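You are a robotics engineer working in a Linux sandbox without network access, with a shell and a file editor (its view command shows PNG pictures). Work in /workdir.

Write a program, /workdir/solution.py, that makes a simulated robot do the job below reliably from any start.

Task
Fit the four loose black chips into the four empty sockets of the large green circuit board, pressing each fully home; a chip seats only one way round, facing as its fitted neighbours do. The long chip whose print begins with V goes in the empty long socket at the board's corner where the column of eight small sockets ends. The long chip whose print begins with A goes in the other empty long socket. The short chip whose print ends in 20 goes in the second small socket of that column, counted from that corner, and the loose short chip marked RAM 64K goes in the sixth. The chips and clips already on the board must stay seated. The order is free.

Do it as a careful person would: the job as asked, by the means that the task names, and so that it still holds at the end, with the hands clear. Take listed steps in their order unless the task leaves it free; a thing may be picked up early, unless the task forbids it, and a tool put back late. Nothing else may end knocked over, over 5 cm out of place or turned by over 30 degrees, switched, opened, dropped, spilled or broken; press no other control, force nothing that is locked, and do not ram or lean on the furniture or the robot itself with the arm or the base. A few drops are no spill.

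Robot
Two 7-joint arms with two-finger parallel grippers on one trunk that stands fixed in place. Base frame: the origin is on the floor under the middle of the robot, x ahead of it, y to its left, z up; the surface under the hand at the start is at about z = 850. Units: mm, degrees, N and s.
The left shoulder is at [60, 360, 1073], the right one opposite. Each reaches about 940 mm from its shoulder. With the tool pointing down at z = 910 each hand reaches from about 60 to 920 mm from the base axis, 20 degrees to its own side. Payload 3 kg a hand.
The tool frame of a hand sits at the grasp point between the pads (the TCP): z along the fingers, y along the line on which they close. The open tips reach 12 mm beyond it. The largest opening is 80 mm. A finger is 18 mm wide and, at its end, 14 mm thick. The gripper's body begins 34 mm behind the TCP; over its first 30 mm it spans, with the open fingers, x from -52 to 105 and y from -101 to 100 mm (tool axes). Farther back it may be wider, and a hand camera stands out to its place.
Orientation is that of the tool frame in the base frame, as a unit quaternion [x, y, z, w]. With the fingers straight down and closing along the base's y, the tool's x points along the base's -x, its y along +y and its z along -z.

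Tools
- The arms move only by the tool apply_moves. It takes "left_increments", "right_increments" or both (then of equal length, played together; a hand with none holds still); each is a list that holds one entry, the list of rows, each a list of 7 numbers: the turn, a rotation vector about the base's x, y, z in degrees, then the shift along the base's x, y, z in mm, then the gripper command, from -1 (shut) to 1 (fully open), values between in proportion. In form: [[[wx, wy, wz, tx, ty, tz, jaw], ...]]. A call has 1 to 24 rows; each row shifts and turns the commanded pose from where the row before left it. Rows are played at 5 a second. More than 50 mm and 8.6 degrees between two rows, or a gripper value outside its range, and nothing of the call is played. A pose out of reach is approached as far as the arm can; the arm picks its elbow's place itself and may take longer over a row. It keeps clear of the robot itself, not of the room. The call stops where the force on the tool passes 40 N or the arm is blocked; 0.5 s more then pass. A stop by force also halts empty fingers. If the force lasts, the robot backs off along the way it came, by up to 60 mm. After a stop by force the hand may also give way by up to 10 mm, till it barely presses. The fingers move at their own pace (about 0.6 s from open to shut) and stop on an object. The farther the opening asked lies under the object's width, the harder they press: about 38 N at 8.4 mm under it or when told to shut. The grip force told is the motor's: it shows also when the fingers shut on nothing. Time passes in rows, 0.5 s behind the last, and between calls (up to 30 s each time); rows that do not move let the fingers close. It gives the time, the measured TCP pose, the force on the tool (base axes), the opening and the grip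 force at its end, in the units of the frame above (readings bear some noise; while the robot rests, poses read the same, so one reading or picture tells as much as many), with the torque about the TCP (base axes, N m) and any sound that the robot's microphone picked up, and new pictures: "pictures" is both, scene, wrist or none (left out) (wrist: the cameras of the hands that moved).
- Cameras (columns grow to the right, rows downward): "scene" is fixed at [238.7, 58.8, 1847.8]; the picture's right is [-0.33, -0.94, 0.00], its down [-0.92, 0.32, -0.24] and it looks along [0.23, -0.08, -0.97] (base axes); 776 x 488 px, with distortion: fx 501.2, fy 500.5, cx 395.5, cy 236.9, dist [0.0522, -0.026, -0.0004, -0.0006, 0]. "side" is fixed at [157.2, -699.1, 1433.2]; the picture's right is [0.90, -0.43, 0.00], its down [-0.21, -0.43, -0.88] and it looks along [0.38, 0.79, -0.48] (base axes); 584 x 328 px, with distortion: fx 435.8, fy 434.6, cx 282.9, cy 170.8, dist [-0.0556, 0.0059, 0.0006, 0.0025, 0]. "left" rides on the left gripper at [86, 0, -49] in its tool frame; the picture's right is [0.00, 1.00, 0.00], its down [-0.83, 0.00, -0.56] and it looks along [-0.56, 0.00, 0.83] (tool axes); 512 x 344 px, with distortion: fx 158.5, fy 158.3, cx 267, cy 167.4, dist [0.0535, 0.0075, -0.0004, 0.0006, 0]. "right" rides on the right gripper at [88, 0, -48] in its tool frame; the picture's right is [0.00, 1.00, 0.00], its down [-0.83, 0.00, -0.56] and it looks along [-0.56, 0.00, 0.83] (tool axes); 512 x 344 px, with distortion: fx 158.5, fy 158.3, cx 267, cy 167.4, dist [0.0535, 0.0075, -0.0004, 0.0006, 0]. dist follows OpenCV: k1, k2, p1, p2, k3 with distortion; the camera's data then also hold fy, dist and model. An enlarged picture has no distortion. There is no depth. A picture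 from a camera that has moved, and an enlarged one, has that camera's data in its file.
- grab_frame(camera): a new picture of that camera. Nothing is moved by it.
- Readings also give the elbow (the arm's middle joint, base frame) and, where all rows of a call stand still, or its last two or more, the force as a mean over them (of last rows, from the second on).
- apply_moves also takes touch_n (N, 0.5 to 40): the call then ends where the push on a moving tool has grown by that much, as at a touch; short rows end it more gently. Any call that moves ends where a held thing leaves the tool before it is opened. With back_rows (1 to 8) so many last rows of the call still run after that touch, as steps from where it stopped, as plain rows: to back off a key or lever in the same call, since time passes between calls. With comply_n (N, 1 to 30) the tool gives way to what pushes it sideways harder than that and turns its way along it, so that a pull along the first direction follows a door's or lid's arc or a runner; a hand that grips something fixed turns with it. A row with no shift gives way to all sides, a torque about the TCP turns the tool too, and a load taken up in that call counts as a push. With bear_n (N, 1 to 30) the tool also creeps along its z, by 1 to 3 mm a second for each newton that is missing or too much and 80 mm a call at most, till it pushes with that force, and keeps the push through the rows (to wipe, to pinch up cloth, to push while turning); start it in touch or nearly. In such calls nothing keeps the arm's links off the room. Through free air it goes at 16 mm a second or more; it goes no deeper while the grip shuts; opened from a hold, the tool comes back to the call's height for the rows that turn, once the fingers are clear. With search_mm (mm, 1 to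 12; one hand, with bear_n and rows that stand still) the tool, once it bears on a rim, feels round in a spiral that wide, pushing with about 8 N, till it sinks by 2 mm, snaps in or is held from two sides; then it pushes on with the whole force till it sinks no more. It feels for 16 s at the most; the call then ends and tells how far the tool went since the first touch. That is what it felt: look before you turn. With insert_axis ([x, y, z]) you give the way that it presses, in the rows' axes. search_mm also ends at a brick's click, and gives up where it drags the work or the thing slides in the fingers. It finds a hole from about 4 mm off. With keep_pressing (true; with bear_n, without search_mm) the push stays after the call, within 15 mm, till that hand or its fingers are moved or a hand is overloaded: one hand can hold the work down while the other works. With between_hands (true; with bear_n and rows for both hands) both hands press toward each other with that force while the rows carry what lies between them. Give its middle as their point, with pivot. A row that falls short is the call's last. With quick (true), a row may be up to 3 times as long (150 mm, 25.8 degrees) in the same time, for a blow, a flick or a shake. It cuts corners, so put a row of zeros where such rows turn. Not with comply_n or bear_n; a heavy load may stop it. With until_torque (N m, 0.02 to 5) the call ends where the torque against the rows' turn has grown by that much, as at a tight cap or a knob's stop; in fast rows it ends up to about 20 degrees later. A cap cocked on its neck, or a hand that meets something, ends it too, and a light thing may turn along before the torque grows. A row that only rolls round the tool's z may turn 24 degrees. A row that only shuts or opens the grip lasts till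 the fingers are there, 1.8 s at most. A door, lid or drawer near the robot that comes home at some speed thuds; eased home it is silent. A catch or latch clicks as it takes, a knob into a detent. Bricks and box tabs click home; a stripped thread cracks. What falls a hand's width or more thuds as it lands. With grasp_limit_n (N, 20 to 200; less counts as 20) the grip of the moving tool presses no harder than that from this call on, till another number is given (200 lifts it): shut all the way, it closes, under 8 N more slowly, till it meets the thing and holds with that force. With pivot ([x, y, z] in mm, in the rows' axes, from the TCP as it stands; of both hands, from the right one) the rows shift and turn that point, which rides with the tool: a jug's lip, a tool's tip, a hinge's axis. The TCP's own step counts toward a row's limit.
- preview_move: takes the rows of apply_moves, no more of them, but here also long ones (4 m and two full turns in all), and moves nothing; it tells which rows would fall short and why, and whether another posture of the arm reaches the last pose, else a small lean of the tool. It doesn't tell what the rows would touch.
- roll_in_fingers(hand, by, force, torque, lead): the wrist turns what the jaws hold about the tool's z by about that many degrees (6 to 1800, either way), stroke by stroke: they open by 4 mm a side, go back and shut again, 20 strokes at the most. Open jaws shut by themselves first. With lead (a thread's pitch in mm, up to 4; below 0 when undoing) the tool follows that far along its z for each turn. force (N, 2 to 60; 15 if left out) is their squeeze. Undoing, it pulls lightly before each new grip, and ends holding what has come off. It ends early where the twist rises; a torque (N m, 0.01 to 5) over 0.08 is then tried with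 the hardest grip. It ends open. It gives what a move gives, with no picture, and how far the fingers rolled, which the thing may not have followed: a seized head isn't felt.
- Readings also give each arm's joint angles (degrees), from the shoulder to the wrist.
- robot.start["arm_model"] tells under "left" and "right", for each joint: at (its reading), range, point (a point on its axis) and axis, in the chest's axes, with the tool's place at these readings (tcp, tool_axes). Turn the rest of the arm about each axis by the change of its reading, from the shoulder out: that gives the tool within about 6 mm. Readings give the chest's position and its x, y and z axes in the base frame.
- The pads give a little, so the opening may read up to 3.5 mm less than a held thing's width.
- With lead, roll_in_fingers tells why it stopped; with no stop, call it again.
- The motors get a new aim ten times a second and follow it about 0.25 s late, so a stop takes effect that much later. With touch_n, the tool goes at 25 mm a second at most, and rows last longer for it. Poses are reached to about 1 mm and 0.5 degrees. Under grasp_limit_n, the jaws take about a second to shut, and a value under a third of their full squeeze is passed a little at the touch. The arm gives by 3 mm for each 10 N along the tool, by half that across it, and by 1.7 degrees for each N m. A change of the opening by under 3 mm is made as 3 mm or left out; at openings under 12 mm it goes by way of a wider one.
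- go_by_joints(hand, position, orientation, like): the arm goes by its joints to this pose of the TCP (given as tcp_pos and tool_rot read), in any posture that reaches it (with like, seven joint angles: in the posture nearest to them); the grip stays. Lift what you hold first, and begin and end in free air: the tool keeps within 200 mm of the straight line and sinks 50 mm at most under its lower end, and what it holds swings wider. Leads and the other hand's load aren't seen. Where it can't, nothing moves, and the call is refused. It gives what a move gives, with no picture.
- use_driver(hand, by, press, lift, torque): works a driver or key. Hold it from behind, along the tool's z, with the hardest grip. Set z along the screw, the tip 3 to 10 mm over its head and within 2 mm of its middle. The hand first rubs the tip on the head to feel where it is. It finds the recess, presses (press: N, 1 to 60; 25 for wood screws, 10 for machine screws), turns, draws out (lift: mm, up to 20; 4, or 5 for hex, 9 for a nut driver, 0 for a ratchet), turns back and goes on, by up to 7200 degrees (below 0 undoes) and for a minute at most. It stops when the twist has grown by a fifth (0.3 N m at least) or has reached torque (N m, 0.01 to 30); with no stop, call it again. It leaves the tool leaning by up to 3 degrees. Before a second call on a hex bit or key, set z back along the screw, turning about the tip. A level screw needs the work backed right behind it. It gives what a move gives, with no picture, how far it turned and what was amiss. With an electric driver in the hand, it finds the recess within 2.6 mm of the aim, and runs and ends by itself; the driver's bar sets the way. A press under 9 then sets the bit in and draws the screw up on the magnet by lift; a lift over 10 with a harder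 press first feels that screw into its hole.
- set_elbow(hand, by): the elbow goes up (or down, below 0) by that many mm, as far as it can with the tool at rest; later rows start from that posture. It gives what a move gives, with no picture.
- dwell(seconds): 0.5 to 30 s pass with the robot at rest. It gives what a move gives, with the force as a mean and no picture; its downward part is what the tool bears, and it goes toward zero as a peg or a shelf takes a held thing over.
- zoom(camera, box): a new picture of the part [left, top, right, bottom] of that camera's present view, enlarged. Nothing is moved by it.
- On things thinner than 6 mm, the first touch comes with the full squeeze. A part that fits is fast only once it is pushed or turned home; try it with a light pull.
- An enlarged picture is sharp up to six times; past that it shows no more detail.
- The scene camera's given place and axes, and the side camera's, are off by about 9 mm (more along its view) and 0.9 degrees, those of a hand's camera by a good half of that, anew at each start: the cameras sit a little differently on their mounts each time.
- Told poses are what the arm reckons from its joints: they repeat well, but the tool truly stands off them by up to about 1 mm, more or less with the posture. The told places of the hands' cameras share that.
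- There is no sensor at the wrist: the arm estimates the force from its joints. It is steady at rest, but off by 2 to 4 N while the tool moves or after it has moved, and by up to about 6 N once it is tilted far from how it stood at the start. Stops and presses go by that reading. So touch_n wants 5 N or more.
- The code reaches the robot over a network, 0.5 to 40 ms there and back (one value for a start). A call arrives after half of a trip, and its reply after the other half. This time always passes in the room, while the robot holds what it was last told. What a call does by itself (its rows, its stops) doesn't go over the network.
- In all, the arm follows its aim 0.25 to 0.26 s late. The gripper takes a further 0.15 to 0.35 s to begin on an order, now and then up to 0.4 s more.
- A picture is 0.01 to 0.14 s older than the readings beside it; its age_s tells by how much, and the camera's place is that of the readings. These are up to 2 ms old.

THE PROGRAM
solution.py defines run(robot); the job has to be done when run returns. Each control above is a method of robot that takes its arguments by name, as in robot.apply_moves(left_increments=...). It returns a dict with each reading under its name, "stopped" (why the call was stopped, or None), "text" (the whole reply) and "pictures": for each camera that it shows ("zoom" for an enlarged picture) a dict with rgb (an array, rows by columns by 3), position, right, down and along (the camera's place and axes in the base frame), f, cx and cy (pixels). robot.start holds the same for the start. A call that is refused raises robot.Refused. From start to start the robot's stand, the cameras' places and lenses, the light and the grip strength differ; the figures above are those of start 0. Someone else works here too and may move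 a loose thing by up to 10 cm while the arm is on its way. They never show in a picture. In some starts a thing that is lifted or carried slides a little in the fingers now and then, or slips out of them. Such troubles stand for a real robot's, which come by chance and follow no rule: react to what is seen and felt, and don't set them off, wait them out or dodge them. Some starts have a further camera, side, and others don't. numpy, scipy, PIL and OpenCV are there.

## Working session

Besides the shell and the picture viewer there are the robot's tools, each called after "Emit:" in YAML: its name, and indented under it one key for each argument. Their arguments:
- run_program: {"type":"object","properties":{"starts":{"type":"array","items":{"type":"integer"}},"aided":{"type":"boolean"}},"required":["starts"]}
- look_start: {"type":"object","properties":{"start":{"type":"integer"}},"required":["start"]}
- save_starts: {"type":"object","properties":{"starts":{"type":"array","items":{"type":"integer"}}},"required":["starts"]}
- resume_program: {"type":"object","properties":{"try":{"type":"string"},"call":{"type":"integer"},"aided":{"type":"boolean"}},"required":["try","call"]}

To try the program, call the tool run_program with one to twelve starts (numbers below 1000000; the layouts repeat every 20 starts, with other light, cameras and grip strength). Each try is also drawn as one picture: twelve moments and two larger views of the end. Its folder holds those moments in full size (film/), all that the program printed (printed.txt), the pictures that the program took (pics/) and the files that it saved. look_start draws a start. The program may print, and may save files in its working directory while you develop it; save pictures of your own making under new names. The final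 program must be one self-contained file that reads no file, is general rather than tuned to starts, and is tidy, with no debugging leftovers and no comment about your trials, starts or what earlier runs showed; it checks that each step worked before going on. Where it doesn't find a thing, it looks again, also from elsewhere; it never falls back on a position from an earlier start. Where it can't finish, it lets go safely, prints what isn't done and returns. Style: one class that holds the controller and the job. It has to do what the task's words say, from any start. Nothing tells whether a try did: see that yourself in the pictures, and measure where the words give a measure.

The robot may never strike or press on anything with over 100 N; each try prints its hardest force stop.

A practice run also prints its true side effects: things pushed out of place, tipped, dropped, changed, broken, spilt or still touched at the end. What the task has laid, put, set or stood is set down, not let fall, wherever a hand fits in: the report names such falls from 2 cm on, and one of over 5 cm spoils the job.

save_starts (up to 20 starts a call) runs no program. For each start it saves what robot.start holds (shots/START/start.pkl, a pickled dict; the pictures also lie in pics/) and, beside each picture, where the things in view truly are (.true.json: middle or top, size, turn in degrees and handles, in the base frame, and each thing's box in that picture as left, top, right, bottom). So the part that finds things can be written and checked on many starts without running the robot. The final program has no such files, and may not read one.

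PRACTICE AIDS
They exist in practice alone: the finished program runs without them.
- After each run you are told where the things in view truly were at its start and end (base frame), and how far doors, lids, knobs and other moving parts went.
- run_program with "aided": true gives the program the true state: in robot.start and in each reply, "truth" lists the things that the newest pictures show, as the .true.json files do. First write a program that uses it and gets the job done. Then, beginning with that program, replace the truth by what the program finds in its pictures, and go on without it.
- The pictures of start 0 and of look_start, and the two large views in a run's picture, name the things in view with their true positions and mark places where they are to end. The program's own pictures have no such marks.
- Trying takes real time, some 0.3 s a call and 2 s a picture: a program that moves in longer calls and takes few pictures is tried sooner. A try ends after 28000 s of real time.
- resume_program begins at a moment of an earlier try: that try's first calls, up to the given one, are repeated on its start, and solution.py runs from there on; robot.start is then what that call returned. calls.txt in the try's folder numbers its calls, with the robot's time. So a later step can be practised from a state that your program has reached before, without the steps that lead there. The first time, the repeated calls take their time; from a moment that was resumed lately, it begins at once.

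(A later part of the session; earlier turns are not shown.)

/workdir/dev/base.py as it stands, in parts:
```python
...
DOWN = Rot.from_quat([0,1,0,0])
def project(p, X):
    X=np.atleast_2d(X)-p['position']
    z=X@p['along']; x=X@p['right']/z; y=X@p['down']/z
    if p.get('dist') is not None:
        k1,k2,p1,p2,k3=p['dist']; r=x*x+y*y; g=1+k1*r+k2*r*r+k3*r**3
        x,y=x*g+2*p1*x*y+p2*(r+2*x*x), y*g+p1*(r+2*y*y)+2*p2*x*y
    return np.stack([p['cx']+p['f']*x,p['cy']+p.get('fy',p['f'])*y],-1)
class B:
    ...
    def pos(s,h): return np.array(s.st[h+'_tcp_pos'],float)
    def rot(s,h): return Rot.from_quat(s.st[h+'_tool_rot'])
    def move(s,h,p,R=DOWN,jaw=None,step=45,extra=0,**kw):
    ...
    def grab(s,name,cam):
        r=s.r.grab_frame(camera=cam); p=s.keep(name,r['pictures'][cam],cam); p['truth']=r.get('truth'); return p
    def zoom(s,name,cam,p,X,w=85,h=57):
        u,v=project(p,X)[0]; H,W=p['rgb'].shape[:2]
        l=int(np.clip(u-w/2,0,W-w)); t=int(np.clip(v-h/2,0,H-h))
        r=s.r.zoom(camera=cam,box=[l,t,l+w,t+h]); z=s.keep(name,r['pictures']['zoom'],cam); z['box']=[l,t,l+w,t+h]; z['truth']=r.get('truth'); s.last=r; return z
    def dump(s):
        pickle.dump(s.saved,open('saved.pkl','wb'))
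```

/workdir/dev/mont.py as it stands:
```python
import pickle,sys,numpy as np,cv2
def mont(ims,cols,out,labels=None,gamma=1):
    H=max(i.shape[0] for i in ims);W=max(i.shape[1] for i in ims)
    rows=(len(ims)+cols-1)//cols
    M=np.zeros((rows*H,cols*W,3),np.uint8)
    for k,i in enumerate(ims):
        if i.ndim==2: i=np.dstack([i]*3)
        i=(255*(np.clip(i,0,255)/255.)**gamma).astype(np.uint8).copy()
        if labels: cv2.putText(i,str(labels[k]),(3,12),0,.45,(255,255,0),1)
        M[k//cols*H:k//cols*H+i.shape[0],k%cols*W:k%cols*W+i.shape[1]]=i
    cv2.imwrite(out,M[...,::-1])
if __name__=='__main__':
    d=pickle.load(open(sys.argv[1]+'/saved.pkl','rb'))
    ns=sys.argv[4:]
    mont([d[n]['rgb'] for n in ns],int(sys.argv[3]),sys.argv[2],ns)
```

```bash
cd /workdir && grep -E "^(left|right) to|stop|touch" runs/003_start0/printed.txt | head -14; grep -E "left_tcp_pos|left_mean" runs/003_start0/printed.txt; python3 dev/mont.py runs/003_start0 view/a.png 3 fz0 fzt fz1 gz0 gz1 gz2 g4 gz3 gz4;  python3 dev/mont.py runs/003_start0 view/b.png 3 side sz other oz cal1 cal3
```

```text
right to [ 450 -420 1100] at [ 450.  -419.8 1100.2] [0.0, 1.0, 0.002, 0.001] F [-0.8, 0.6, -0.7] w 80.1 0.0 t 1.9 None
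left to [536.  50. 900.] at [535.5  50.1 899.3] [0.0, 1.0, 0.0, 0.001] F [0.2, -1.5, -2.5] w 80.1 0.0 t 4.2 None
left to [450.  50. 890.] at [450.6  50.4 889.9] [0.001, 1.0, 0.0, -0.002] F [1.2, -0.9, -1.4] w 80.1 0.1 t 5.6 None
left to [500.  80. 940.] at [499.7  79.9 941. ] [0.001, 1.0, 0.0, -0.002] F [1.0, -1.4, -2.0] w 80.1 0.0 t 7.0 None
left to [475.   93.3 900. ] at [474.6  93.6 900. ] [-0.501, 0.866, 0.0, 0.003] F [1.2, -1.7, -1.4] w 80.1 0.0 t 9.5 None
left to [475.    6.7 900. ] at [475.1   7.2 900.2] [0.499, 0.866, 0.0, 0.0] F [1.9, 0.0, -0.9] w 80.1 0.1 t 13.7 None
left to [480.  50. 900.] at [480.   49.4 900.1] [-0.001, 0.985, 0.001, -0.175] F [1.6, -0.7, -1.5] w 80.1 0.2 t 16.2 None
left to [500.  50. 920.] at [500.1  49.8 920.2] [0.002, 0.985, 0.174, 0.002] F [1.6, -1.0, -1.1] w 80.1 0.1 t 18.0 None
left to [500  50 890] at [499.7  50.2 889.4] [0.0, 1.0, 0.003, -0.003] F [0.0, -1.1, -1.6] w 0.0 29.6 t 19.7 None
left to [500  50 866] at [499.9  50.2 865.8] [0.0, 1.0, -0.003, 0.0] F [1.9, -0.4, -1.7] w 0.0 29.4 t 20.5 None
left to [500  50 856] at [500.3  50.3 862.8] [0.0, 1.0, -0.003, 0.0] F [1.9, -1.3, -0.4] w 0.0 28.6 t 22.1 stopped in row 5 (left hand): the force on the tool changed by as much as was asked; the commanded pose now lies on the row's line, as far along as the tool got
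stopped in row 5 (left hand): the force on the tool changed by as much as was asked; the commanded pose now lies on the row's line, as far along as the tool got
left to [500  50 890] at [499.9  49.8 889.7] [0.0, 1.0, 0.002, 0.002] F [1.9, -1.1, -0.8] w 28.1 0.0 t 24.9 None
left to [450  50 890] at [449.7  50.1 890. ] [0.0, 1.0, 0.002, 0.002] F [1.9, -0.8, -2.5] w 64.0 0.0 t 26.5 None
left_tcp_pos: [500.3, 50.3, 862.8]
left_tcp_pos: [500.3, 50.3, 862.8]
left_mean force: [1.98, -1.42, -0.62]
left_tcp_pos: [450.5, 50.1, 866.3]
left_mean force: [0.43, 0.13, 0.93]
```

View /workdir/view/a.png

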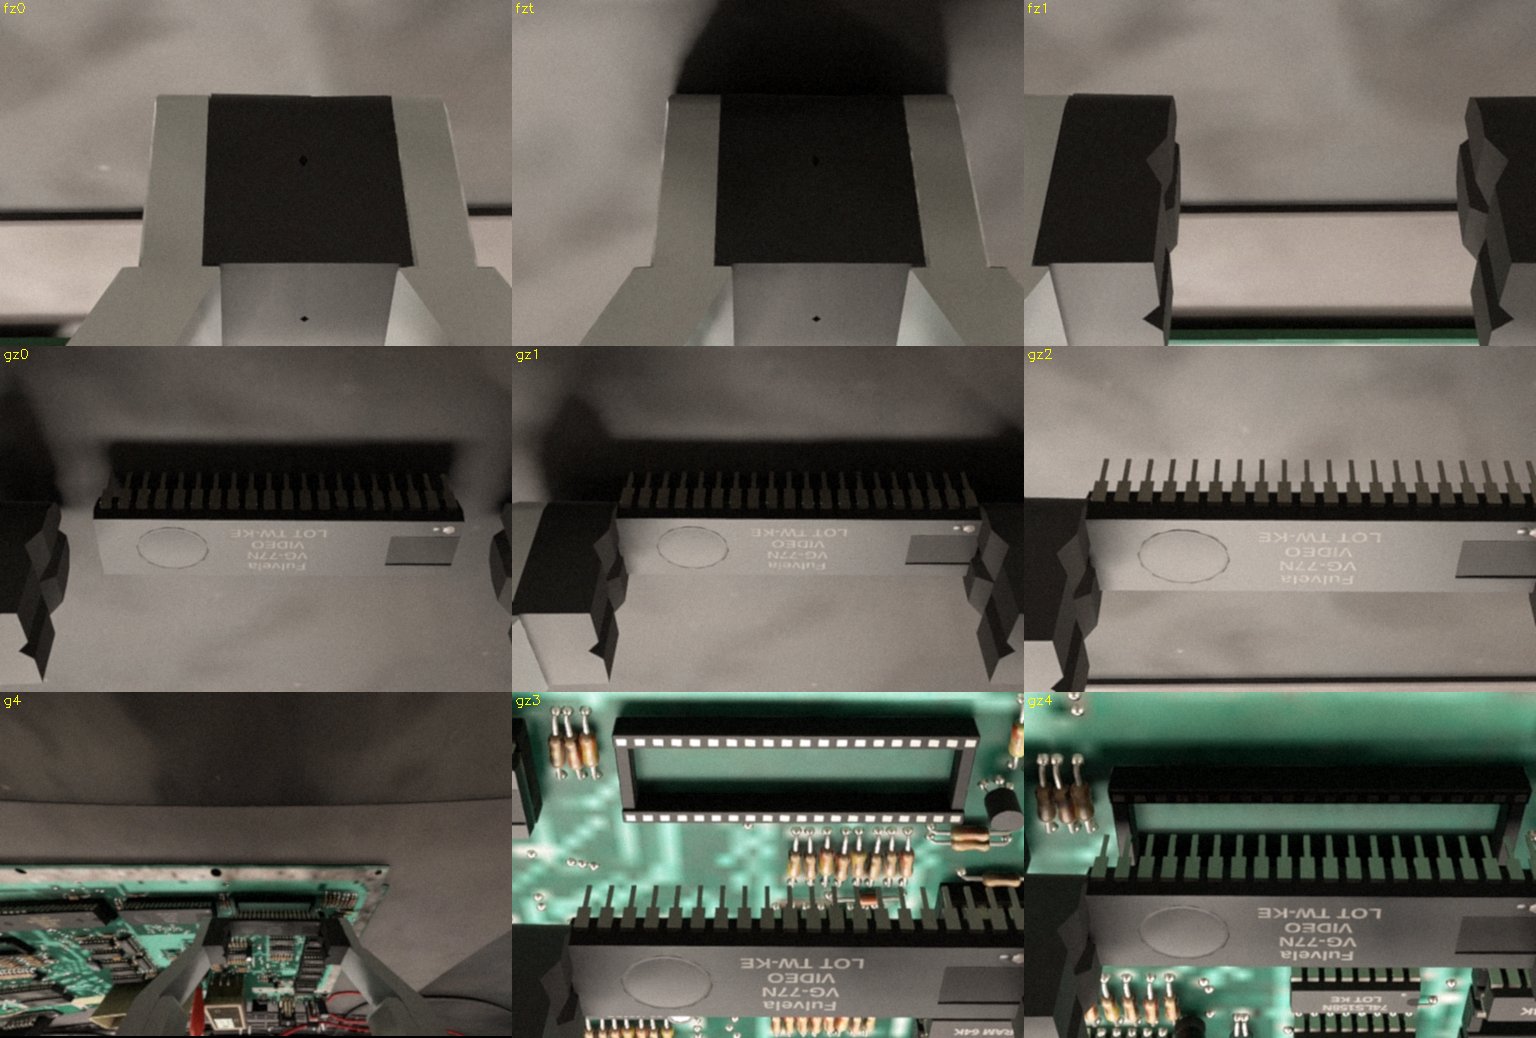

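View /workdir/view/b.png

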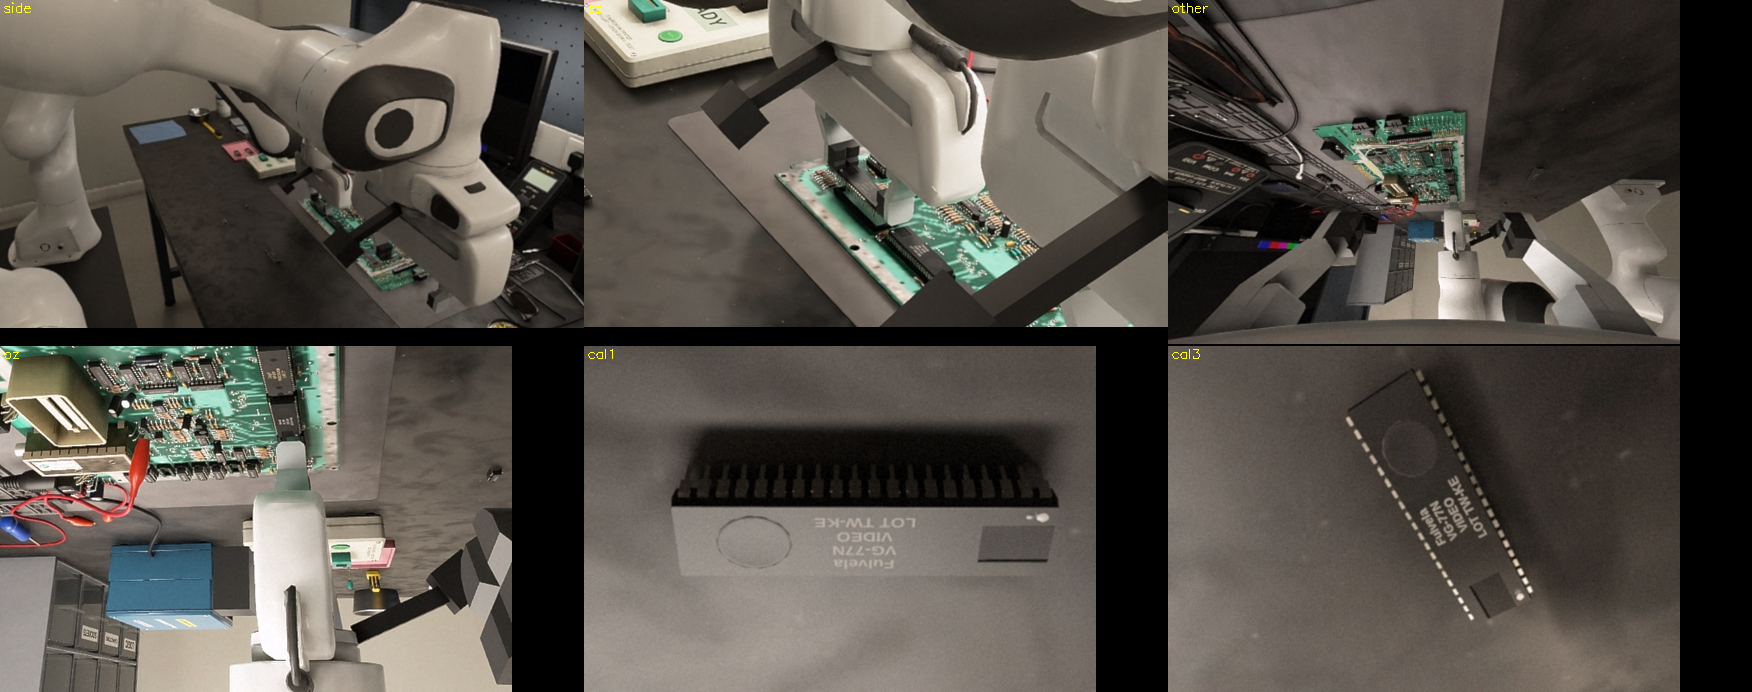

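```bash
cd /workdir && cat >> dev/base.py <<'E'
def yawed(a,pitch=0,roll=0): return Rot.from_euler('z',a,degrees=True)*Rot.from_euler('y',pitch,degrees=True)*Rot.from_euler('x',roll,degrees=True)*DOWN
E
cat dev/base.py > solution.py; cat >> solution.py <<'E'
def run(robot):
    b=B(robot)
    try:
        b.move('right',[450,-420,1100])
        for n,h,C in [('V','left',(622,50)),('s2','left',(667,86)),('s6','left',(718,86)),('clip','left',(730,20)),('A','right',(658,-142))]:
            if h=='right': b.move('left',[450,420,1100]); b.move('right',[700,-142,1000])
            C=np.array([*C,861. if n!='clip' else 900])
            for k,(dx,dy) in enumerate([(0,0),(-20,0),(0,20),(20,0),(0,-20)]):
                b.move(h,[C[0]+76+dx,C[1]+dy,950 if n!='clip' else 1000],extra=1)
                if k==0: p=b.grab(f'w{n}',h)
                q=dict(p); q['position']=p['position']+[dx,dy,0]
                b.zoom(f'{n}{k}',h,q,C,*((120,100) if n!='clip' else (180,140)))
        h='right'
        b.move(h,[658,-142,900])
        c=b.pos(h).copy()
        for d in [(0,0,0),(0,0,0),(.2,0,0),(.2,0,0),(.2,0,0),(.2,0,0),(-.2,0,0),(-.2,0,0),(-.2,0,0),(-.2,0,0),(0,.5,0),(0,.5,0),(0,-.5,0),(0,-.5,0),(0,0,-1),(0,0,-1),(0,0,-3),(0,0,-3),(0,0,3),(0,0,5),(0,0,-8),(0,0,0),(20,0,0),(0,0,0),(-20,0,0),(0,0,0),(0,0,0)]:
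            b.st=robot.apply_moves(right_increments=[[[0,0,0,*d,1]]],pictures='wrist'); c+=d
            p=b.st['pictures']['right']
            print(d,np.round(b.pos(h)-c,2),b.st['right_tool_rot'],np.round(p['position']-c,2),p['along'],p['right'],b.st['right_contact_force'],b.st['clock'])
        for hh,P in [('left',(622,50,875)),('left',(718,86,875)),('right',(658,-142,875)),('right',(450,-50,865)),('left',(350,60,865))]:
            for a in(-90,90,179,-179):
                w=np.array([0,0,a]);d=np.array(P)-b.pos(hh)
                r=robot.preview_move(**{hh+'_increments':[[[0,0,0,*map(float,d),1],[*map(float,w),0,0,0,1]]]})
                print(hh,P,a,r['text'],[k for k in r])
    finally:
        b.dump()
E
```

```text
(no output)
```

Emit:
run_program:
  starts: [0]
  aided: true

```text
start 0: the program ran to its end; ended at 55 s after 106 calls; force stops 0; side effects: none; picture: runs/004_start0/film.png
truly, at the start (base frame, mm): circuit board middle [693.0, -66.0, 865.0], turned -90.0 degrees; sound chip middle [450.0, -50.0, 854.0], turned -90.0 degrees; processor chip middle [622.0, -76.0, 861.0], turned -90.0 degrees; display chip middle [622.0, -13.0, 861.0], turned -90.0 degrees; test key middle [592.0, 280.0, 878.0], slid to -0.0 (shut 0.0, open 2.0); video chip middle [450.0, 50.0, 854.0], turned -90.0 degrees; spare memory chip middle [470.0, 150.0, 853.0], turned -90.0 degrees; red crocodile clip middle [712.0, -8.0, 886.0], turned -90.0 degrees; memory chip tester middle [618.0, 310.0, 872.0], turned -90.0 degrees; block battery middle [670.0, 319.0, 888.0], turned -90.0 degrees; red banana plug middle [566.0, -395.0, 855.0], turned 63.0 degrees; U11 memory chip middle [400.0, 110.0, 853.0], turned -90.0 degrees; silicone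 work mat middle [738.0, -62.0, 852.0], turned -91.0 degrees; red test probe middle [534.0, -416.0, 856.0], turned -90.0 degrees; U16 memory chip middle [654.0, 86.0, 861.0], turned -90.0 degrees; black banana plug middle [638.0, -395.0, 855.0], turned 82.0 degrees
truly, at the end (base frame, mm): circuit board middle [693.0, -66.0, 865.0], turned -90.0 degrees; processor chip middle [622.0, -76.0, 861.0], turned -90.0 degrees; silicone work mat middle [738.0, -62.0, 852.0], turned -91.0 degrees; display chip middle [622.0, -13.0, 861.0], turned -90.0 degrees; red crocodile clip middle [712.0, -8.0, 886.0], turned -90.0 degrees; black crocodile clip middle [798.0, -66.0, 864.0], turned -90.0 degrees; white charging cable middle [865.0, -197.0, 856.0]; sound chip middle [450.0, -50.0, 854.0], turned -90.0 degrees; U16 memory chip middle [654.0, 86.0, 861.0], turned -90.0 degrees; U14 memory chip middle [679.0, 86.0, 861.0], turned -90.0 degrees; U13 memory chip middle [692.0, 86.0, 861.0], turned -90.0 degrees; upper chip socket middle [887.0, -104.0, 859.0], turned -93.0 degrees; channel switch middle [802.0, 41.0, 862.0], slid to 0.0 (shut 0.0, open 4.0); U12 memory chip middle [705.0, 86.0, 861.0], turned -90.0 degrees; chip socket middle [887.0, -104.0, 854.0], turned -93.0 degrees; U10 memory chip middle [732.0, 86.0, 861.0], turned -90.0 degrees
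truly, parts that move: test key slides from 0 (shut) to 2 (open) mm: -0 at the start, -0 to -0 on the way, -0 at the end; board power switch turns from 0 (shut) to 22 (open) degrees: -0 at the start, -0 to -0 on the way, -0 at the end; colour trimmer turns from 0 (shut) to 240 (open) degrees: 40 at the start, 40 to 40 on the way, 40 at the end; channel switch slides from 0 (shut) to 4 (open) mm: 0 at the start, 0 to 0 on the way, 0 at the end; eraser timer dial turns from 0 (shut) to 270 (open) degrees: 0 at the start, 0 to 0 on the way, 0 at the end
 in reach ['stopped', 'text', 'every row is in reach', 'truth', 'pictures']
left (718, 86, 875) -90 every row is in reach ['stopped', 'text', 'every row is in reach', 'truth', 'pictures']
left (718, 86, 875) 90 every row is in reach ['stopped', 'text', 'every row is in reach', 'truth', 'pictures']
left (718, 86, 875) 179 left hand would fall short: row 2 (row 2: joint 7 at its end (1 is at the shoulder); short by 0.0 mm and 54.0 degrees; another posture of the arm reaches the last pose) ['stopped', 'text', 'left hand would fall short', 'truth', 'pictures']
left (718, 86, 875) -179 every row is in reach ['stopped', 'text', 'every row is in reach', 'truth', 'pictures']
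right (658, -142, 875) -90 every row is in reach ['stopped', 'text', 'every row is in reach', 'truth', 'pictures']
right (658, -142, 875) 90 every row is in reach ['stopped', 'text', 'every row is in reach', 'truth', 'pictures']
right (658, -142, 875) 179 every row is in reach ['stopped', 'text', 'every row is in reach', 'truth', 'pictures']
right (658, -142, 875) -179 right hand would fall short: row 2 (row 2: joint 7 at its end (1 is at the shoulder); short by 0.0 mm and 40.0 degrees; another posture of the arm reaches the last pose) ['stopped', 'text', 'right hand would fall short', 'truth', 'pictures']
right (450, -50, 865) -90 every row is in reach ['stopped', 'text', 'every row is in reach', 'truth', 'pictures']
right (450, -50, 865) 90 every row is in reach ['stopped', 'text', 'every row is in reach', 'truth', 'pictures']
right (450, -50, 865) 179 every row is in reach ['stopped', 'text', 'every row is in reach', 'truth', 'pictures']
right (450, -50, 865) -179 right hand would fall short: row 2 (row 2: joint 7 at its end (1 is at the shoulder); short by 0.0 mm and 50.0 degrees; another posture of the arm reaches the last pose) ['stopped', 'text', 'right hand would fall short', 'truth', 'pictures']
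left (350, 60, 865) -90 every row is in reach ['stopped', 'text', 'every row is in reach', 'truth', 'pictures']
left (350, 60, 865) 90 every row is in reach ['stopped', 'text', 'every row is in reach', 'truth', 'pictures']
left (350, 60, 865) 179 left hand would fall short: row 2 (row 2: joint 7 at its end (1 is at the shoulder); short by 0.0 mm and 54.0 degrees; another posture of the arm reaches the last pose) ['stopped', 'text', 'left hand would fall short', 'truth', 'pictures']
left (350, 60, 865) -179 every row is in reach ['stopped', 'text', 'every row is in reach', 'truth', 'pictures']
```

```bash
cd /workdir && grep -E "^\(" runs/004_start0/printed.txt; cat > dev/sweep.py <<'E'
import pickle,sys,numpy as np,cv2
sys.path.insert(0,'dev')
from base import project
from mont import mont
d=pickle.load(open('runs/004_start0/saved.pkl','rb'))
def ortho(p,C,z,hw,res):
    n=int(hw/res); a=np.arange(-n,n)*res
    X,Y=np.meshgrid(C[0]-a,C[1]-a,indexing='ij')
    uv=project(p,np.stack([X.ravel(),Y.ravel(),np.full(X.size,z)],1)).reshape(*X.shape,2).astype(np.float32)
    return cv2.remap(p['rgb'],uv[...,0],uv[...,1],cv2.INTER_LINEAR).astype(np.float32)
import matplotlib; matplotlib.use('Agg'); import matplotlib.pyplot as plt
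fig,ax=plt.subplots(2,4,figsize=(20,10))
for j,(n,C,zs,hw) in enumerate([('V',(622,50),np.arange(850,875,.25),35),('s2',(667,86),np.arange(850,875,.25),35),('s6',(718,86),np.arange(850,875,.25),35),('A',(658,-142),np.arange(850,875,.25),35)]):
    cost=[];cols=[]
    for z in zs:
        I=np.array([ortho(d[f'{n}{k}'],C,z,hw,.15) for k in range(5)])
        L=np.log(I+10); L=np.array([l-cv2.GaussianBlur(l,(0,0),8) for l in L])
        cost.append(cv2.GaussianBlur(L.var(0).sum(-1),(0,0),3)/(cv2.GaussianBlur((L**2).mean(0).sum(-1),(0,0),3)+1e-3)); cols.append(np.median(I,0).astype(np.uint8))
    k=np.argmin(cost,0); Z=zs[k]
    col=np.take_along_axis(np.array(cols),k[None,...,None],0)[0]
    z0=np.median(Z[(col[...,1]>1.3*col[...,0])]); print(n,z0)
    e=[hw,-hw,-hw,hw]
    ax[0,j].imshow(col,extent=e); m=ax[1,j].imshow(Z-z0,vmin=-1,vmax=11,cmap='nipy_spectral',extent=e)
plt.colorbar(m); plt.tight_layout(); plt.savefig('view/a.png',dpi=85)
E
python3 dev/sweep.py
```

```text
(0, 0, 0) [ 0.   0.  -0.1] [0.0, 1.0, 0.0, 0.0] [-86.9   0.3  47.1] [ 5.627e-01  8.000e-04 -8.267e-01] [5.0e-04 1.0e+00 1.4e-03] [-0.7, 0.9, -0.1] 36.4
(0, 0, 0) [ 0.   0.  -0.1] [0.0, 1.0, 0.0, 0.0] [-86.8   0.3  47.1] [ 0.5627  0.0009 -0.8266] [4.0e-04 1.0e+00 1.4e-03] [-0.6, 0.7, 0.0] 37.1
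(0.2, 0, 0) [0.1 1.1 0. ] [0.0, 1.0, 0.0, 0.0] [-86.4   1.4  47. ] [ 5.629e-01  7.000e-04 -8.265e-01] [6.0e-04 1.0e+00 1.2e-03] [-1.6, 0.5, 0.5] 37.8
(0.2, 0, 0) [-0.   1.  -0.1] [0.0, 1.0, 0.0, 0.0] [-86.6   1.4  46.9] [ 5.630e-01  7.000e-04 -8.264e-01] [6.0e-04 1.0e+00 1.2e-03] [-1.7, 0.4, 0.5] 38.5
(0.2, 0, 0) [-0.2  1.   0. ] [0.0, 1.0, 0.0, 0.0] [-86.8   1.4  47. ] [ 5.631e-01  7.000e-04 -8.264e-01] [7.0e-04 1.0e+00 1.3e-03] [-1.7, 0.5, 0.5] 39.2
(0.2, 0, 0) [ 0.5  0.6 -0.1] [0.0, 1.0, 0.0, 0.0] [-86.3   1.   47.2] [ 5.627e-01  6.000e-04 -8.267e-01] [9.0e-04 1.0e+00 1.3e-03] [-1.5, 1.1, 1.1] 40.0
(-0.2, 0, 0) [ 0.7  0.7 -0.2] [0.0, 1.0, 0.0, 0.0] [-86.1   1.   47.1] [ 5.629e-01  6.000e-04 -8.266e-01] [8.0e-04 1.0e+00 1.3e-03] [-1.4, 1.1, 1.1] 40.7
(-0.2, 0, 0) [-0.1  1.1  0. ] [0.0, 1.0, 0.0, 0.0] [-86.6   1.4  47.1] [ 0.5633  0.0009 -0.8263] [7.0e-04 1.0e+00 1.5e-03] [-0.5, 0.1, 0.1] 41.4
(-0.2, 0, 0) [0.1 1.  0. ] [0.0, 1.0, 0.0, 0.0] [-86.4   1.4  47.1] [ 5.631e-01  8.000e-04 -8.264e-01] [8.0e-04 1.0e+00 1.4e-03] [-0.5, 0.1, 0.0] 42.1
(-0.2, 0, 0) [ 0.3  1.  -0.1] [0.0, 1.0, 0.0, 0.0] [-86.2   1.4  47.1] [ 5.631e-01  8.000e-04 -8.264e-01] [8.0e-04 1.0e+00 1.4e-03] [-0.5, 0.2, 0.1] 42.8
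(0, 0.5, 0) [ 0.3  0.5 -0.1] [0.0, 1.0, 0.0, 0.0] [-86.2   0.9  47.1] [ 5.631e-01  8.000e-04 -8.264e-01] [8.0e-04 1.0e+00 1.4e-03] [-0.6, 0.2, 0.2] 43.5
(0, 0.5, 0) [ 0.3  0.  -0.1] [0.0, 1.0, 0.0, 0.0] [-86.2   0.3  47.1] [ 5.631e-01  8.000e-04 -8.264e-01] [8.0e-04 1.0e+00 1.4e-03] [-0.4, 0.1, 0.0] 44.3
(0, -0.5, 0) [ 0.3  0.5 -0.1] [0.0, 1.0, 0.0, 0.0] [-86.2   0.9  47.1] [ 5.631e-01  8.000e-04 -8.264e-01] [7.0e-04 1.0e+00 1.4e-03] [-0.4, 0.1, 0.1] 45.0
(0, -0.5, 0) [ 0.3  1.  -0.1] [0.0, 1.0, 0.0, 0.0] [-86.2   1.4  47.1] [ 5.631e-01  8.000e-04 -8.264e-01] [7.0e-04 1.0e+00 1.4e-03] [-0.6, 0.2, 0.1] 45.7
(0, 0, -1) [ 0.4  1.1 -0.1] [0.0, 1.0, 0.0, 0.0] [-86.3   1.2  47.1] [ 0.5631  0.0009 -0.8264] [4.0e-04 1.0e+00 1.4e-03] [-0.3, -0.5, 0.0] 46.4
(0, 0, -1) [ 0.2  0.8 -0.4] [0.0, 1.0, 0.0, 0.0] [-86.3   1.2  47.1] [ 5.630e-01  5.000e-04 -8.264e-01] [0.001  1.     0.0013] [-0.7, -0.2, 0.9] 47.1
(0, 0, -3) [0.5 0.9 0.4] [0.0, 1.0, 0.0, 0.0] [-86.1   1.2  47.5] [ 5.628e-01  8.000e-04 -8.265e-01] [0.0012 1.     0.0017] [-1.6, 0.1, 1.5] 47.9
(0, 0, -3) [0.5 1.  0.3] [0.0, 1.0, 0.0, 0.0] [-86.2   1.3  47.3] [ 0.5632  0.0009 -0.8263] [5.0e-04 1.0e+00 1.5e-03] [-0.1, -0.8, 0.9] 48.6
(0, 0, 3) [ 0.4  0.9 -0.3] [0.0, 1.0, 0.0, 0.0] [-86.2   1.2  47. ] [ 5.630e-01  8.000e-04 -8.265e-01] [7.0e-04 1.0e+00 1.5e-03] [0.3, -0.5, -0.3] 49.3
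(0, 0, 5) [0.3 0.6 0. ] [0.0, 1.0, 0.0, 0.0] [-86.5   0.8  47.4] [ 5.626e-01  6.000e-04 -8.267e-01] [7.0e-04 1.0e+00 1.2e-03] [-1.6, 0.0, -0.6] 50.0
(0, 0, -8) [ 0.7  1.  -0.1] [0.0, 1.0, 0.0, 0.001] [-86.3   1.2  47.2] [ 5.634e-01  7.000e-04 -8.262e-01] [8.0e-04 1.0e+00 1.5e-03] [-0.5, 1.4, -0.5] 50.7
(0, 0, 0) [ 0.6  0.9 -0.3] [0.0, 1.0, 0.0, 0.0] [-86.4   1.2  47.1] [ 5.632e-01  6.000e-04 -8.263e-01] [8.0e-04 1.0e+00 1.3e-03] [-0.5, 1.3, -0.6] 51.4
(20, 0, 0) [0.3 1.1 0.8] [0.0, 1.0, 0.0, 0.0] [-86.6   1.5  48.1] [ 5.620e-01  7.000e-04 -8.271e-01] [4.0e-04 1.0e+00 1.1e-03] [0.9, 1.5, -1.2] 52.2
(0, 0, 0) [ 0.4  1.1 -0.5] [0.0, 1.0, 0.0, 0.0] [-86.5   1.4  46.7] [ 5.631e-01  6.000e-04 -8.265e-01] [6.0e-04 1.0e+00 1.2e-03] [0.4, 1.2, -0.4] 52.9
(-20, 0, 0) [0.3 0.4 0.2] [0.0, 1.0, 0.0, 0.001] [-86.6   0.6  47.6] [ 5.639e-01  7.000e-04 -8.259e-01] [8.0e-04 1.0e+00 1.4e-03] [-1.2, 2.1, -1.2] 53.6
(0, 0, 0) [0.1 0.5 0.6] [0.0, 1.0, 0.0, 0.0] [-86.7   0.7  48.1] [ 5.630e-01  8.000e-04 -8.265e-01] [7.0e-04 1.0e+00 1.3e-03] [-0.7, 1.7, -1.5] 54.3
(0, 0, 0) [0.2 0.5 0.5] [0.0, 1.0, 0.0, 0.0] [-86.7   0.6  48. ] [ 5.629e-01  7.000e-04 -8.266e-01] [7.0e-04 1.0e+00 1.3e-03] [-0.7, 1.7, -1.6] 55.0Traceback (most recent call last):
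  File "/workdir/dev/sweep.py", line 11, in <module>
    import matplotlib; matplotlib.use('Agg'); import matplotlib.pyplot as plt
    ^^^^^^^^^^^^^^^^^
ModuleNotFoundError: No module named 'matplotlib'
```

```bash
cd /workdir && python3 - <<'E'
s=open('dev/sweep.py').read()
s=s.replace("import matplotlib; matplotlib.use('Agg'); import matplotlib.pyplot as plt\nfig,ax=plt.subplots(2,4,figsize=(20,10))","A=[];Bb=[]")
i=s.index("    e=[hw")
s=s[:i]+'''    hm=cv2.applyColorMap(np.clip((Z-z0)/12*255,0,255).astype(np.uint8),cv2.COLORMAP_TURBO)[...,::-1].copy()
    N=len(Z)
    for a in range(0,N,33):
        for c in range(0,N,33):
            v=np.median((Z-z0)[a+12:a+21,c+12:c+21])
            if v>1.2: cv2.putText(hm,'%.1f'%v,(c+4,a+20),0,.35,(255,255,255),1)
    A.append(col);Bb.append(hm)
mont(A+Bb,4,'view/a.png')
'''
open('dev/sweep.py','w').write(s)
E
python3 dev/sweep.py 2>&1 | grep -v -i warn; python3 -c "import PIL; print(PIL.__version__)"
```

```text
  return _methods._mean(a, axis=axis, dtype=dtype,
  ret = ret.dtype.type(ret / rcount)
V 861.75
s2 861.5
s6 862.0
A 855.0
12.3.0
```

View /workdir/view/a.png

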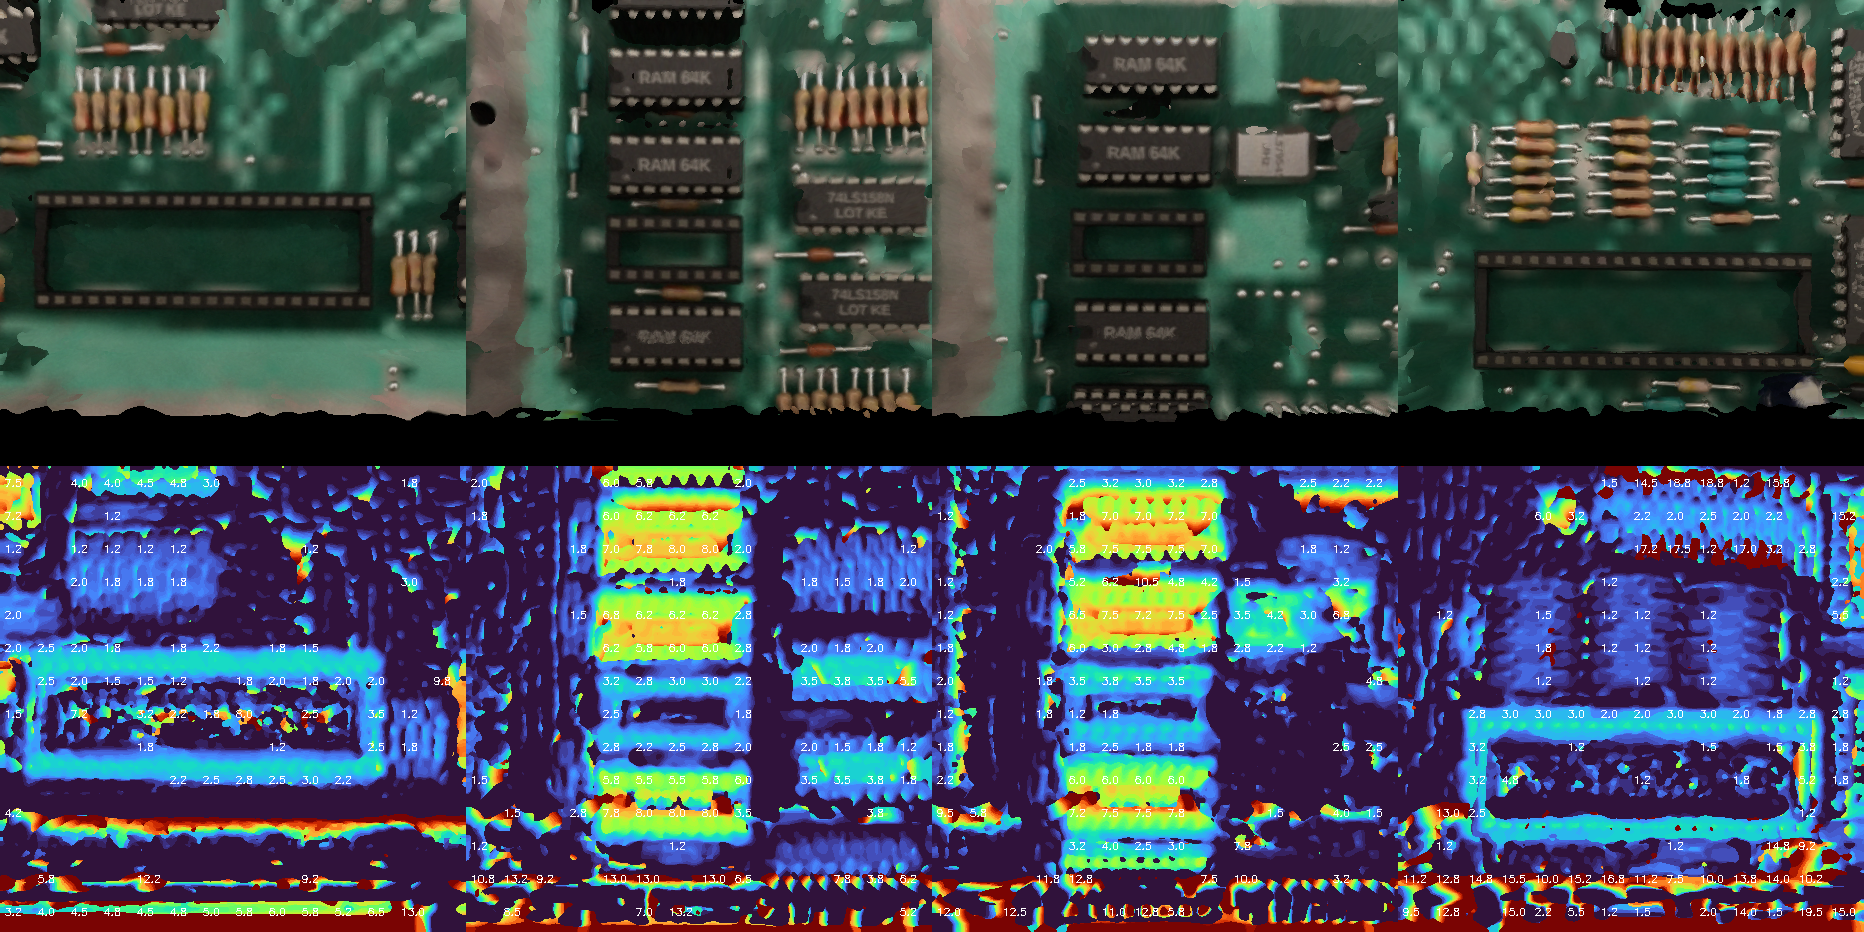

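```bash
cd /workdir && cat > /tmp/w.py <<'E'
import pickle,sys,numpy as np,cv2
sys.path.insert(0,'dev')
from base import project
from mont import mont
d=pickle.load(open('runs/004_start0/saved.pkl','rb'))
def red(p):
    I=p['rgb'].astype(np.float32); return np.clip((I[...,0]-1.9*np.maximum(I[...,1],I[...,2]))/(I[...,0]+20),0,.4)
R=[red(d[f'clip{k}']) for k in range(5)]
for y in range(-20,120,5):
    X,Z=np.meshgrid(np.arange(690,830,.3),np.arange(860,940,.5),indexing='ij')
    P=np.stack([X.ravel(),np.full(X.size,y),Z.ravel()],1); S=1
    for k in range(5):
        uv=project(d[f'clip{k}'],P).reshape(*X.shape,2).astype(np.float32)
        S=S*(cv2.remap(R[k],uv[...,0],uv[...,1],1)+.01)
    S=cv2.GaussianBlur(S,(0,0),2); i=np.argmax(S); print(y,P[i].round(1)-[0,0,4.6],S.max()**.2)
mont([d['clip0']['rgb'],d['wclip']['rgb']],2,'view/a.png')
E
python3 /tmp/w.py
```

```text
-20 [712.5 -20.  855.4] 0.40710387
-15 [708.6 -15.  855.4] 0.40999967
-10 [708.6 -10.  865.9] 0.41
-5 [709.2  -5.  876.4] 0.40999988
0 [708.9   0.  891.4] 0.40999883
5 [708.6   5.  905.9] 0.4099843
10 [708.6  10.  920.4] 0.40956092
15 [725.7  15.  901.4] 0.4037853
20 [731.4  20.  895.9] 0.39786315
25 [735.   25.  897.4] 0.39096722
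30 [744.   30.  885.9] 0.4078532
35 [748.2  35.  886.4] 0.40750018
40 [753.   40.  884.4] 0.40427157
45 [760.8  45.  874.9] 0.40482873
50 [765.6  50.  872.9] 0.4031659
55 [768.   55.  877.4] 0.4063308
60 [777.6  60.  862.9] 0.40941447
65 [783.   65.  855.4] 0.31030267
70 [788.1  70.  855.4] 0.19505277
75 [792.   75.  855.4] 0.09278393
80 [790.8  80.  872.9] 0.092789754
85 [801.   85.  855.4] 0.092815906
90 [805.5  90.  855.4] 0.092585616
95 [809.7  95.  855.4] 0.092126824
100 [785.1 100.  870.4] 0.08135003
105 [791.7 105.  857.9] 0.08355272
110 [793.2 110.  855.4] 0.07582286
115 [827.7 115.  855.4] 0.020955186
```

View /workdir/view/a.png

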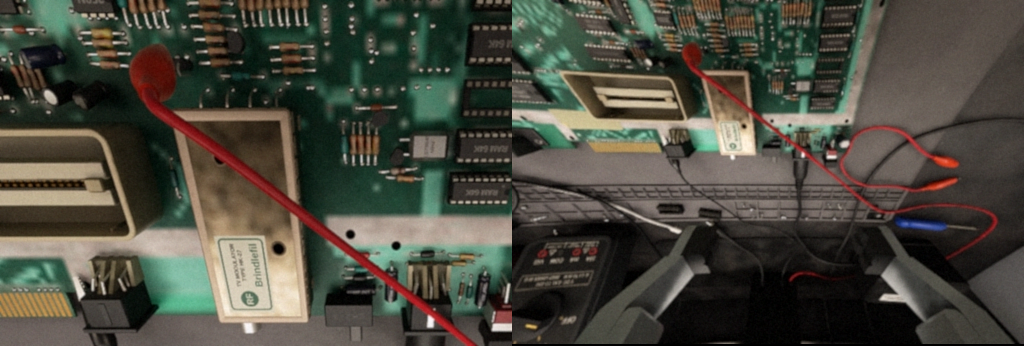

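```bash
cd /workdir && cat dev/base.py > solution.py; cat >> solution.py <<'E'
def run(robot):
    b=B(robot)
    T={t['name']:t for t in robot.start['truth']}
    off=np.array(T['circuit board']['centre'])-[693,-66,865]
    def tr(p,n):
        for t in p['truth']:
            if t['name']==n: print('   TRUTH',n,t['centre'],t['yaw'],t['tilt'],t['foot_top_z']); return t
    try:
        for h,y in(('left',420),('right',-420)):
            b.move(h,[450,y,1100],jaw=-1,extra=2)
            p=b.grab('w'+h,h); b.zoom('fing_'+h,h,p,b.pos(h)-[0,0,4])
        p=b.grab('scene','scene'); s=p['f']/(p['position'][2]-850)
        b.zoom('s_board','scene',p,off+[693,-66,860],int(440*s),int(400*s))
        b.zoom('s_chips','scene',p,off+[440,50,855],int(440*s),int(300*s))
        for n,name,h,C,S,a,w in [('V','video chip','left',(450,50),(621.9,51),-90,15),('S','spare memory chip','left',(470,150),(667,86.1),0,20),('U','U11 memory chip','left',(400,110),(718.9,86.4),0,20),('A','sound chip','right',(450,-50),(650,-143),90,15)]:
            if h=='right': b.move('left',[450,420,1100])
            C=off+[*C,856.]; S=off+[*S,860.4]; R=yawed(a); f=Rot.from_euler('z',a,degrees=True).apply([1,0,0])
            big=(110,150) if a else (85,57)
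            b.move(h,C+f*60+[0,0,100],R,jaw=(w+14)/40-1)
            b.move(h,C+f*66+[0,0,45 if a else 30],R,extra=1)
            p=b.grab('w'+n,h); z=b.zoom(n+'_top',h,p,C,*big); t=tr(z,name)
            if t and np.linalg.norm(np.array(t['centre'])[:2]-C[:2])>1.5:
                print('MOVED'); C[:2]=t['centre'][:2]; R=yawed(a+t['yaw']+90)
            def cam():
                q=dict(p); D=b.rot(h)*Rot.from_quat(p['quat']).inv()
                q['position']=b.pos(h)+D.apply(p['position']-p['tcp'])
                for k in('right','down','along'): q[k]=D.apply(p[k])
                return q
            mid=(110,80) if a else (85,57)
            b.move(h,[C[0],C[1],880],R)
            b.move(h,[C[0],C[1],864.5],R,step=8,extra=1)
            z=b.zoom(n+'_at',h,cam(),b.pos(h)-[0,0,12],*mid); tr(z,name)
            b.move(h,b.pos(h),R,jaw=-1)
            b.move(h,[C[0],C[1],900],R,step=15)
            z=b.zoom(n+'_held',h,cam(),b.pos(h)-[0,0,12],*mid); tr(z,name)
            R=yawed(a)
            b.move(h,S+f*66+[0,0,50],R,extra=1)
            b.zoom(n+'_sock',h,cam(),S,*big)
            b.move(h,S+[0,0,40],R,extra=1)
            b.zoom(n+'_sock2',h,cam(),S,*mid)
            b.move(h,S+[0,0,22],R,extra=1)
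            z=b.zoom(n+'_hover',h,cam(),b.pos(h)-[0,0,12],*mid); tr(z,name)
            b.move(h,S+[0,0,40],R)
            b.move(h,[C[0],C[1],890],R); b.move(h,[C[0],C[1],869],R)
            z=b.zoom(n+'_back',h,cam(),b.pos(h)-[0,0,12],*mid); tr(z,name)
            b.move(h,[C[0],C[1],861],R,step=1,touch_n=6)
            b.move(h,b.pos(h),R,jaw=(w+14)/40-1)
            b.move(h,[C[0],C[1],950],R)
    finally:
        b.dump()
E
```

```text
(no output)
```

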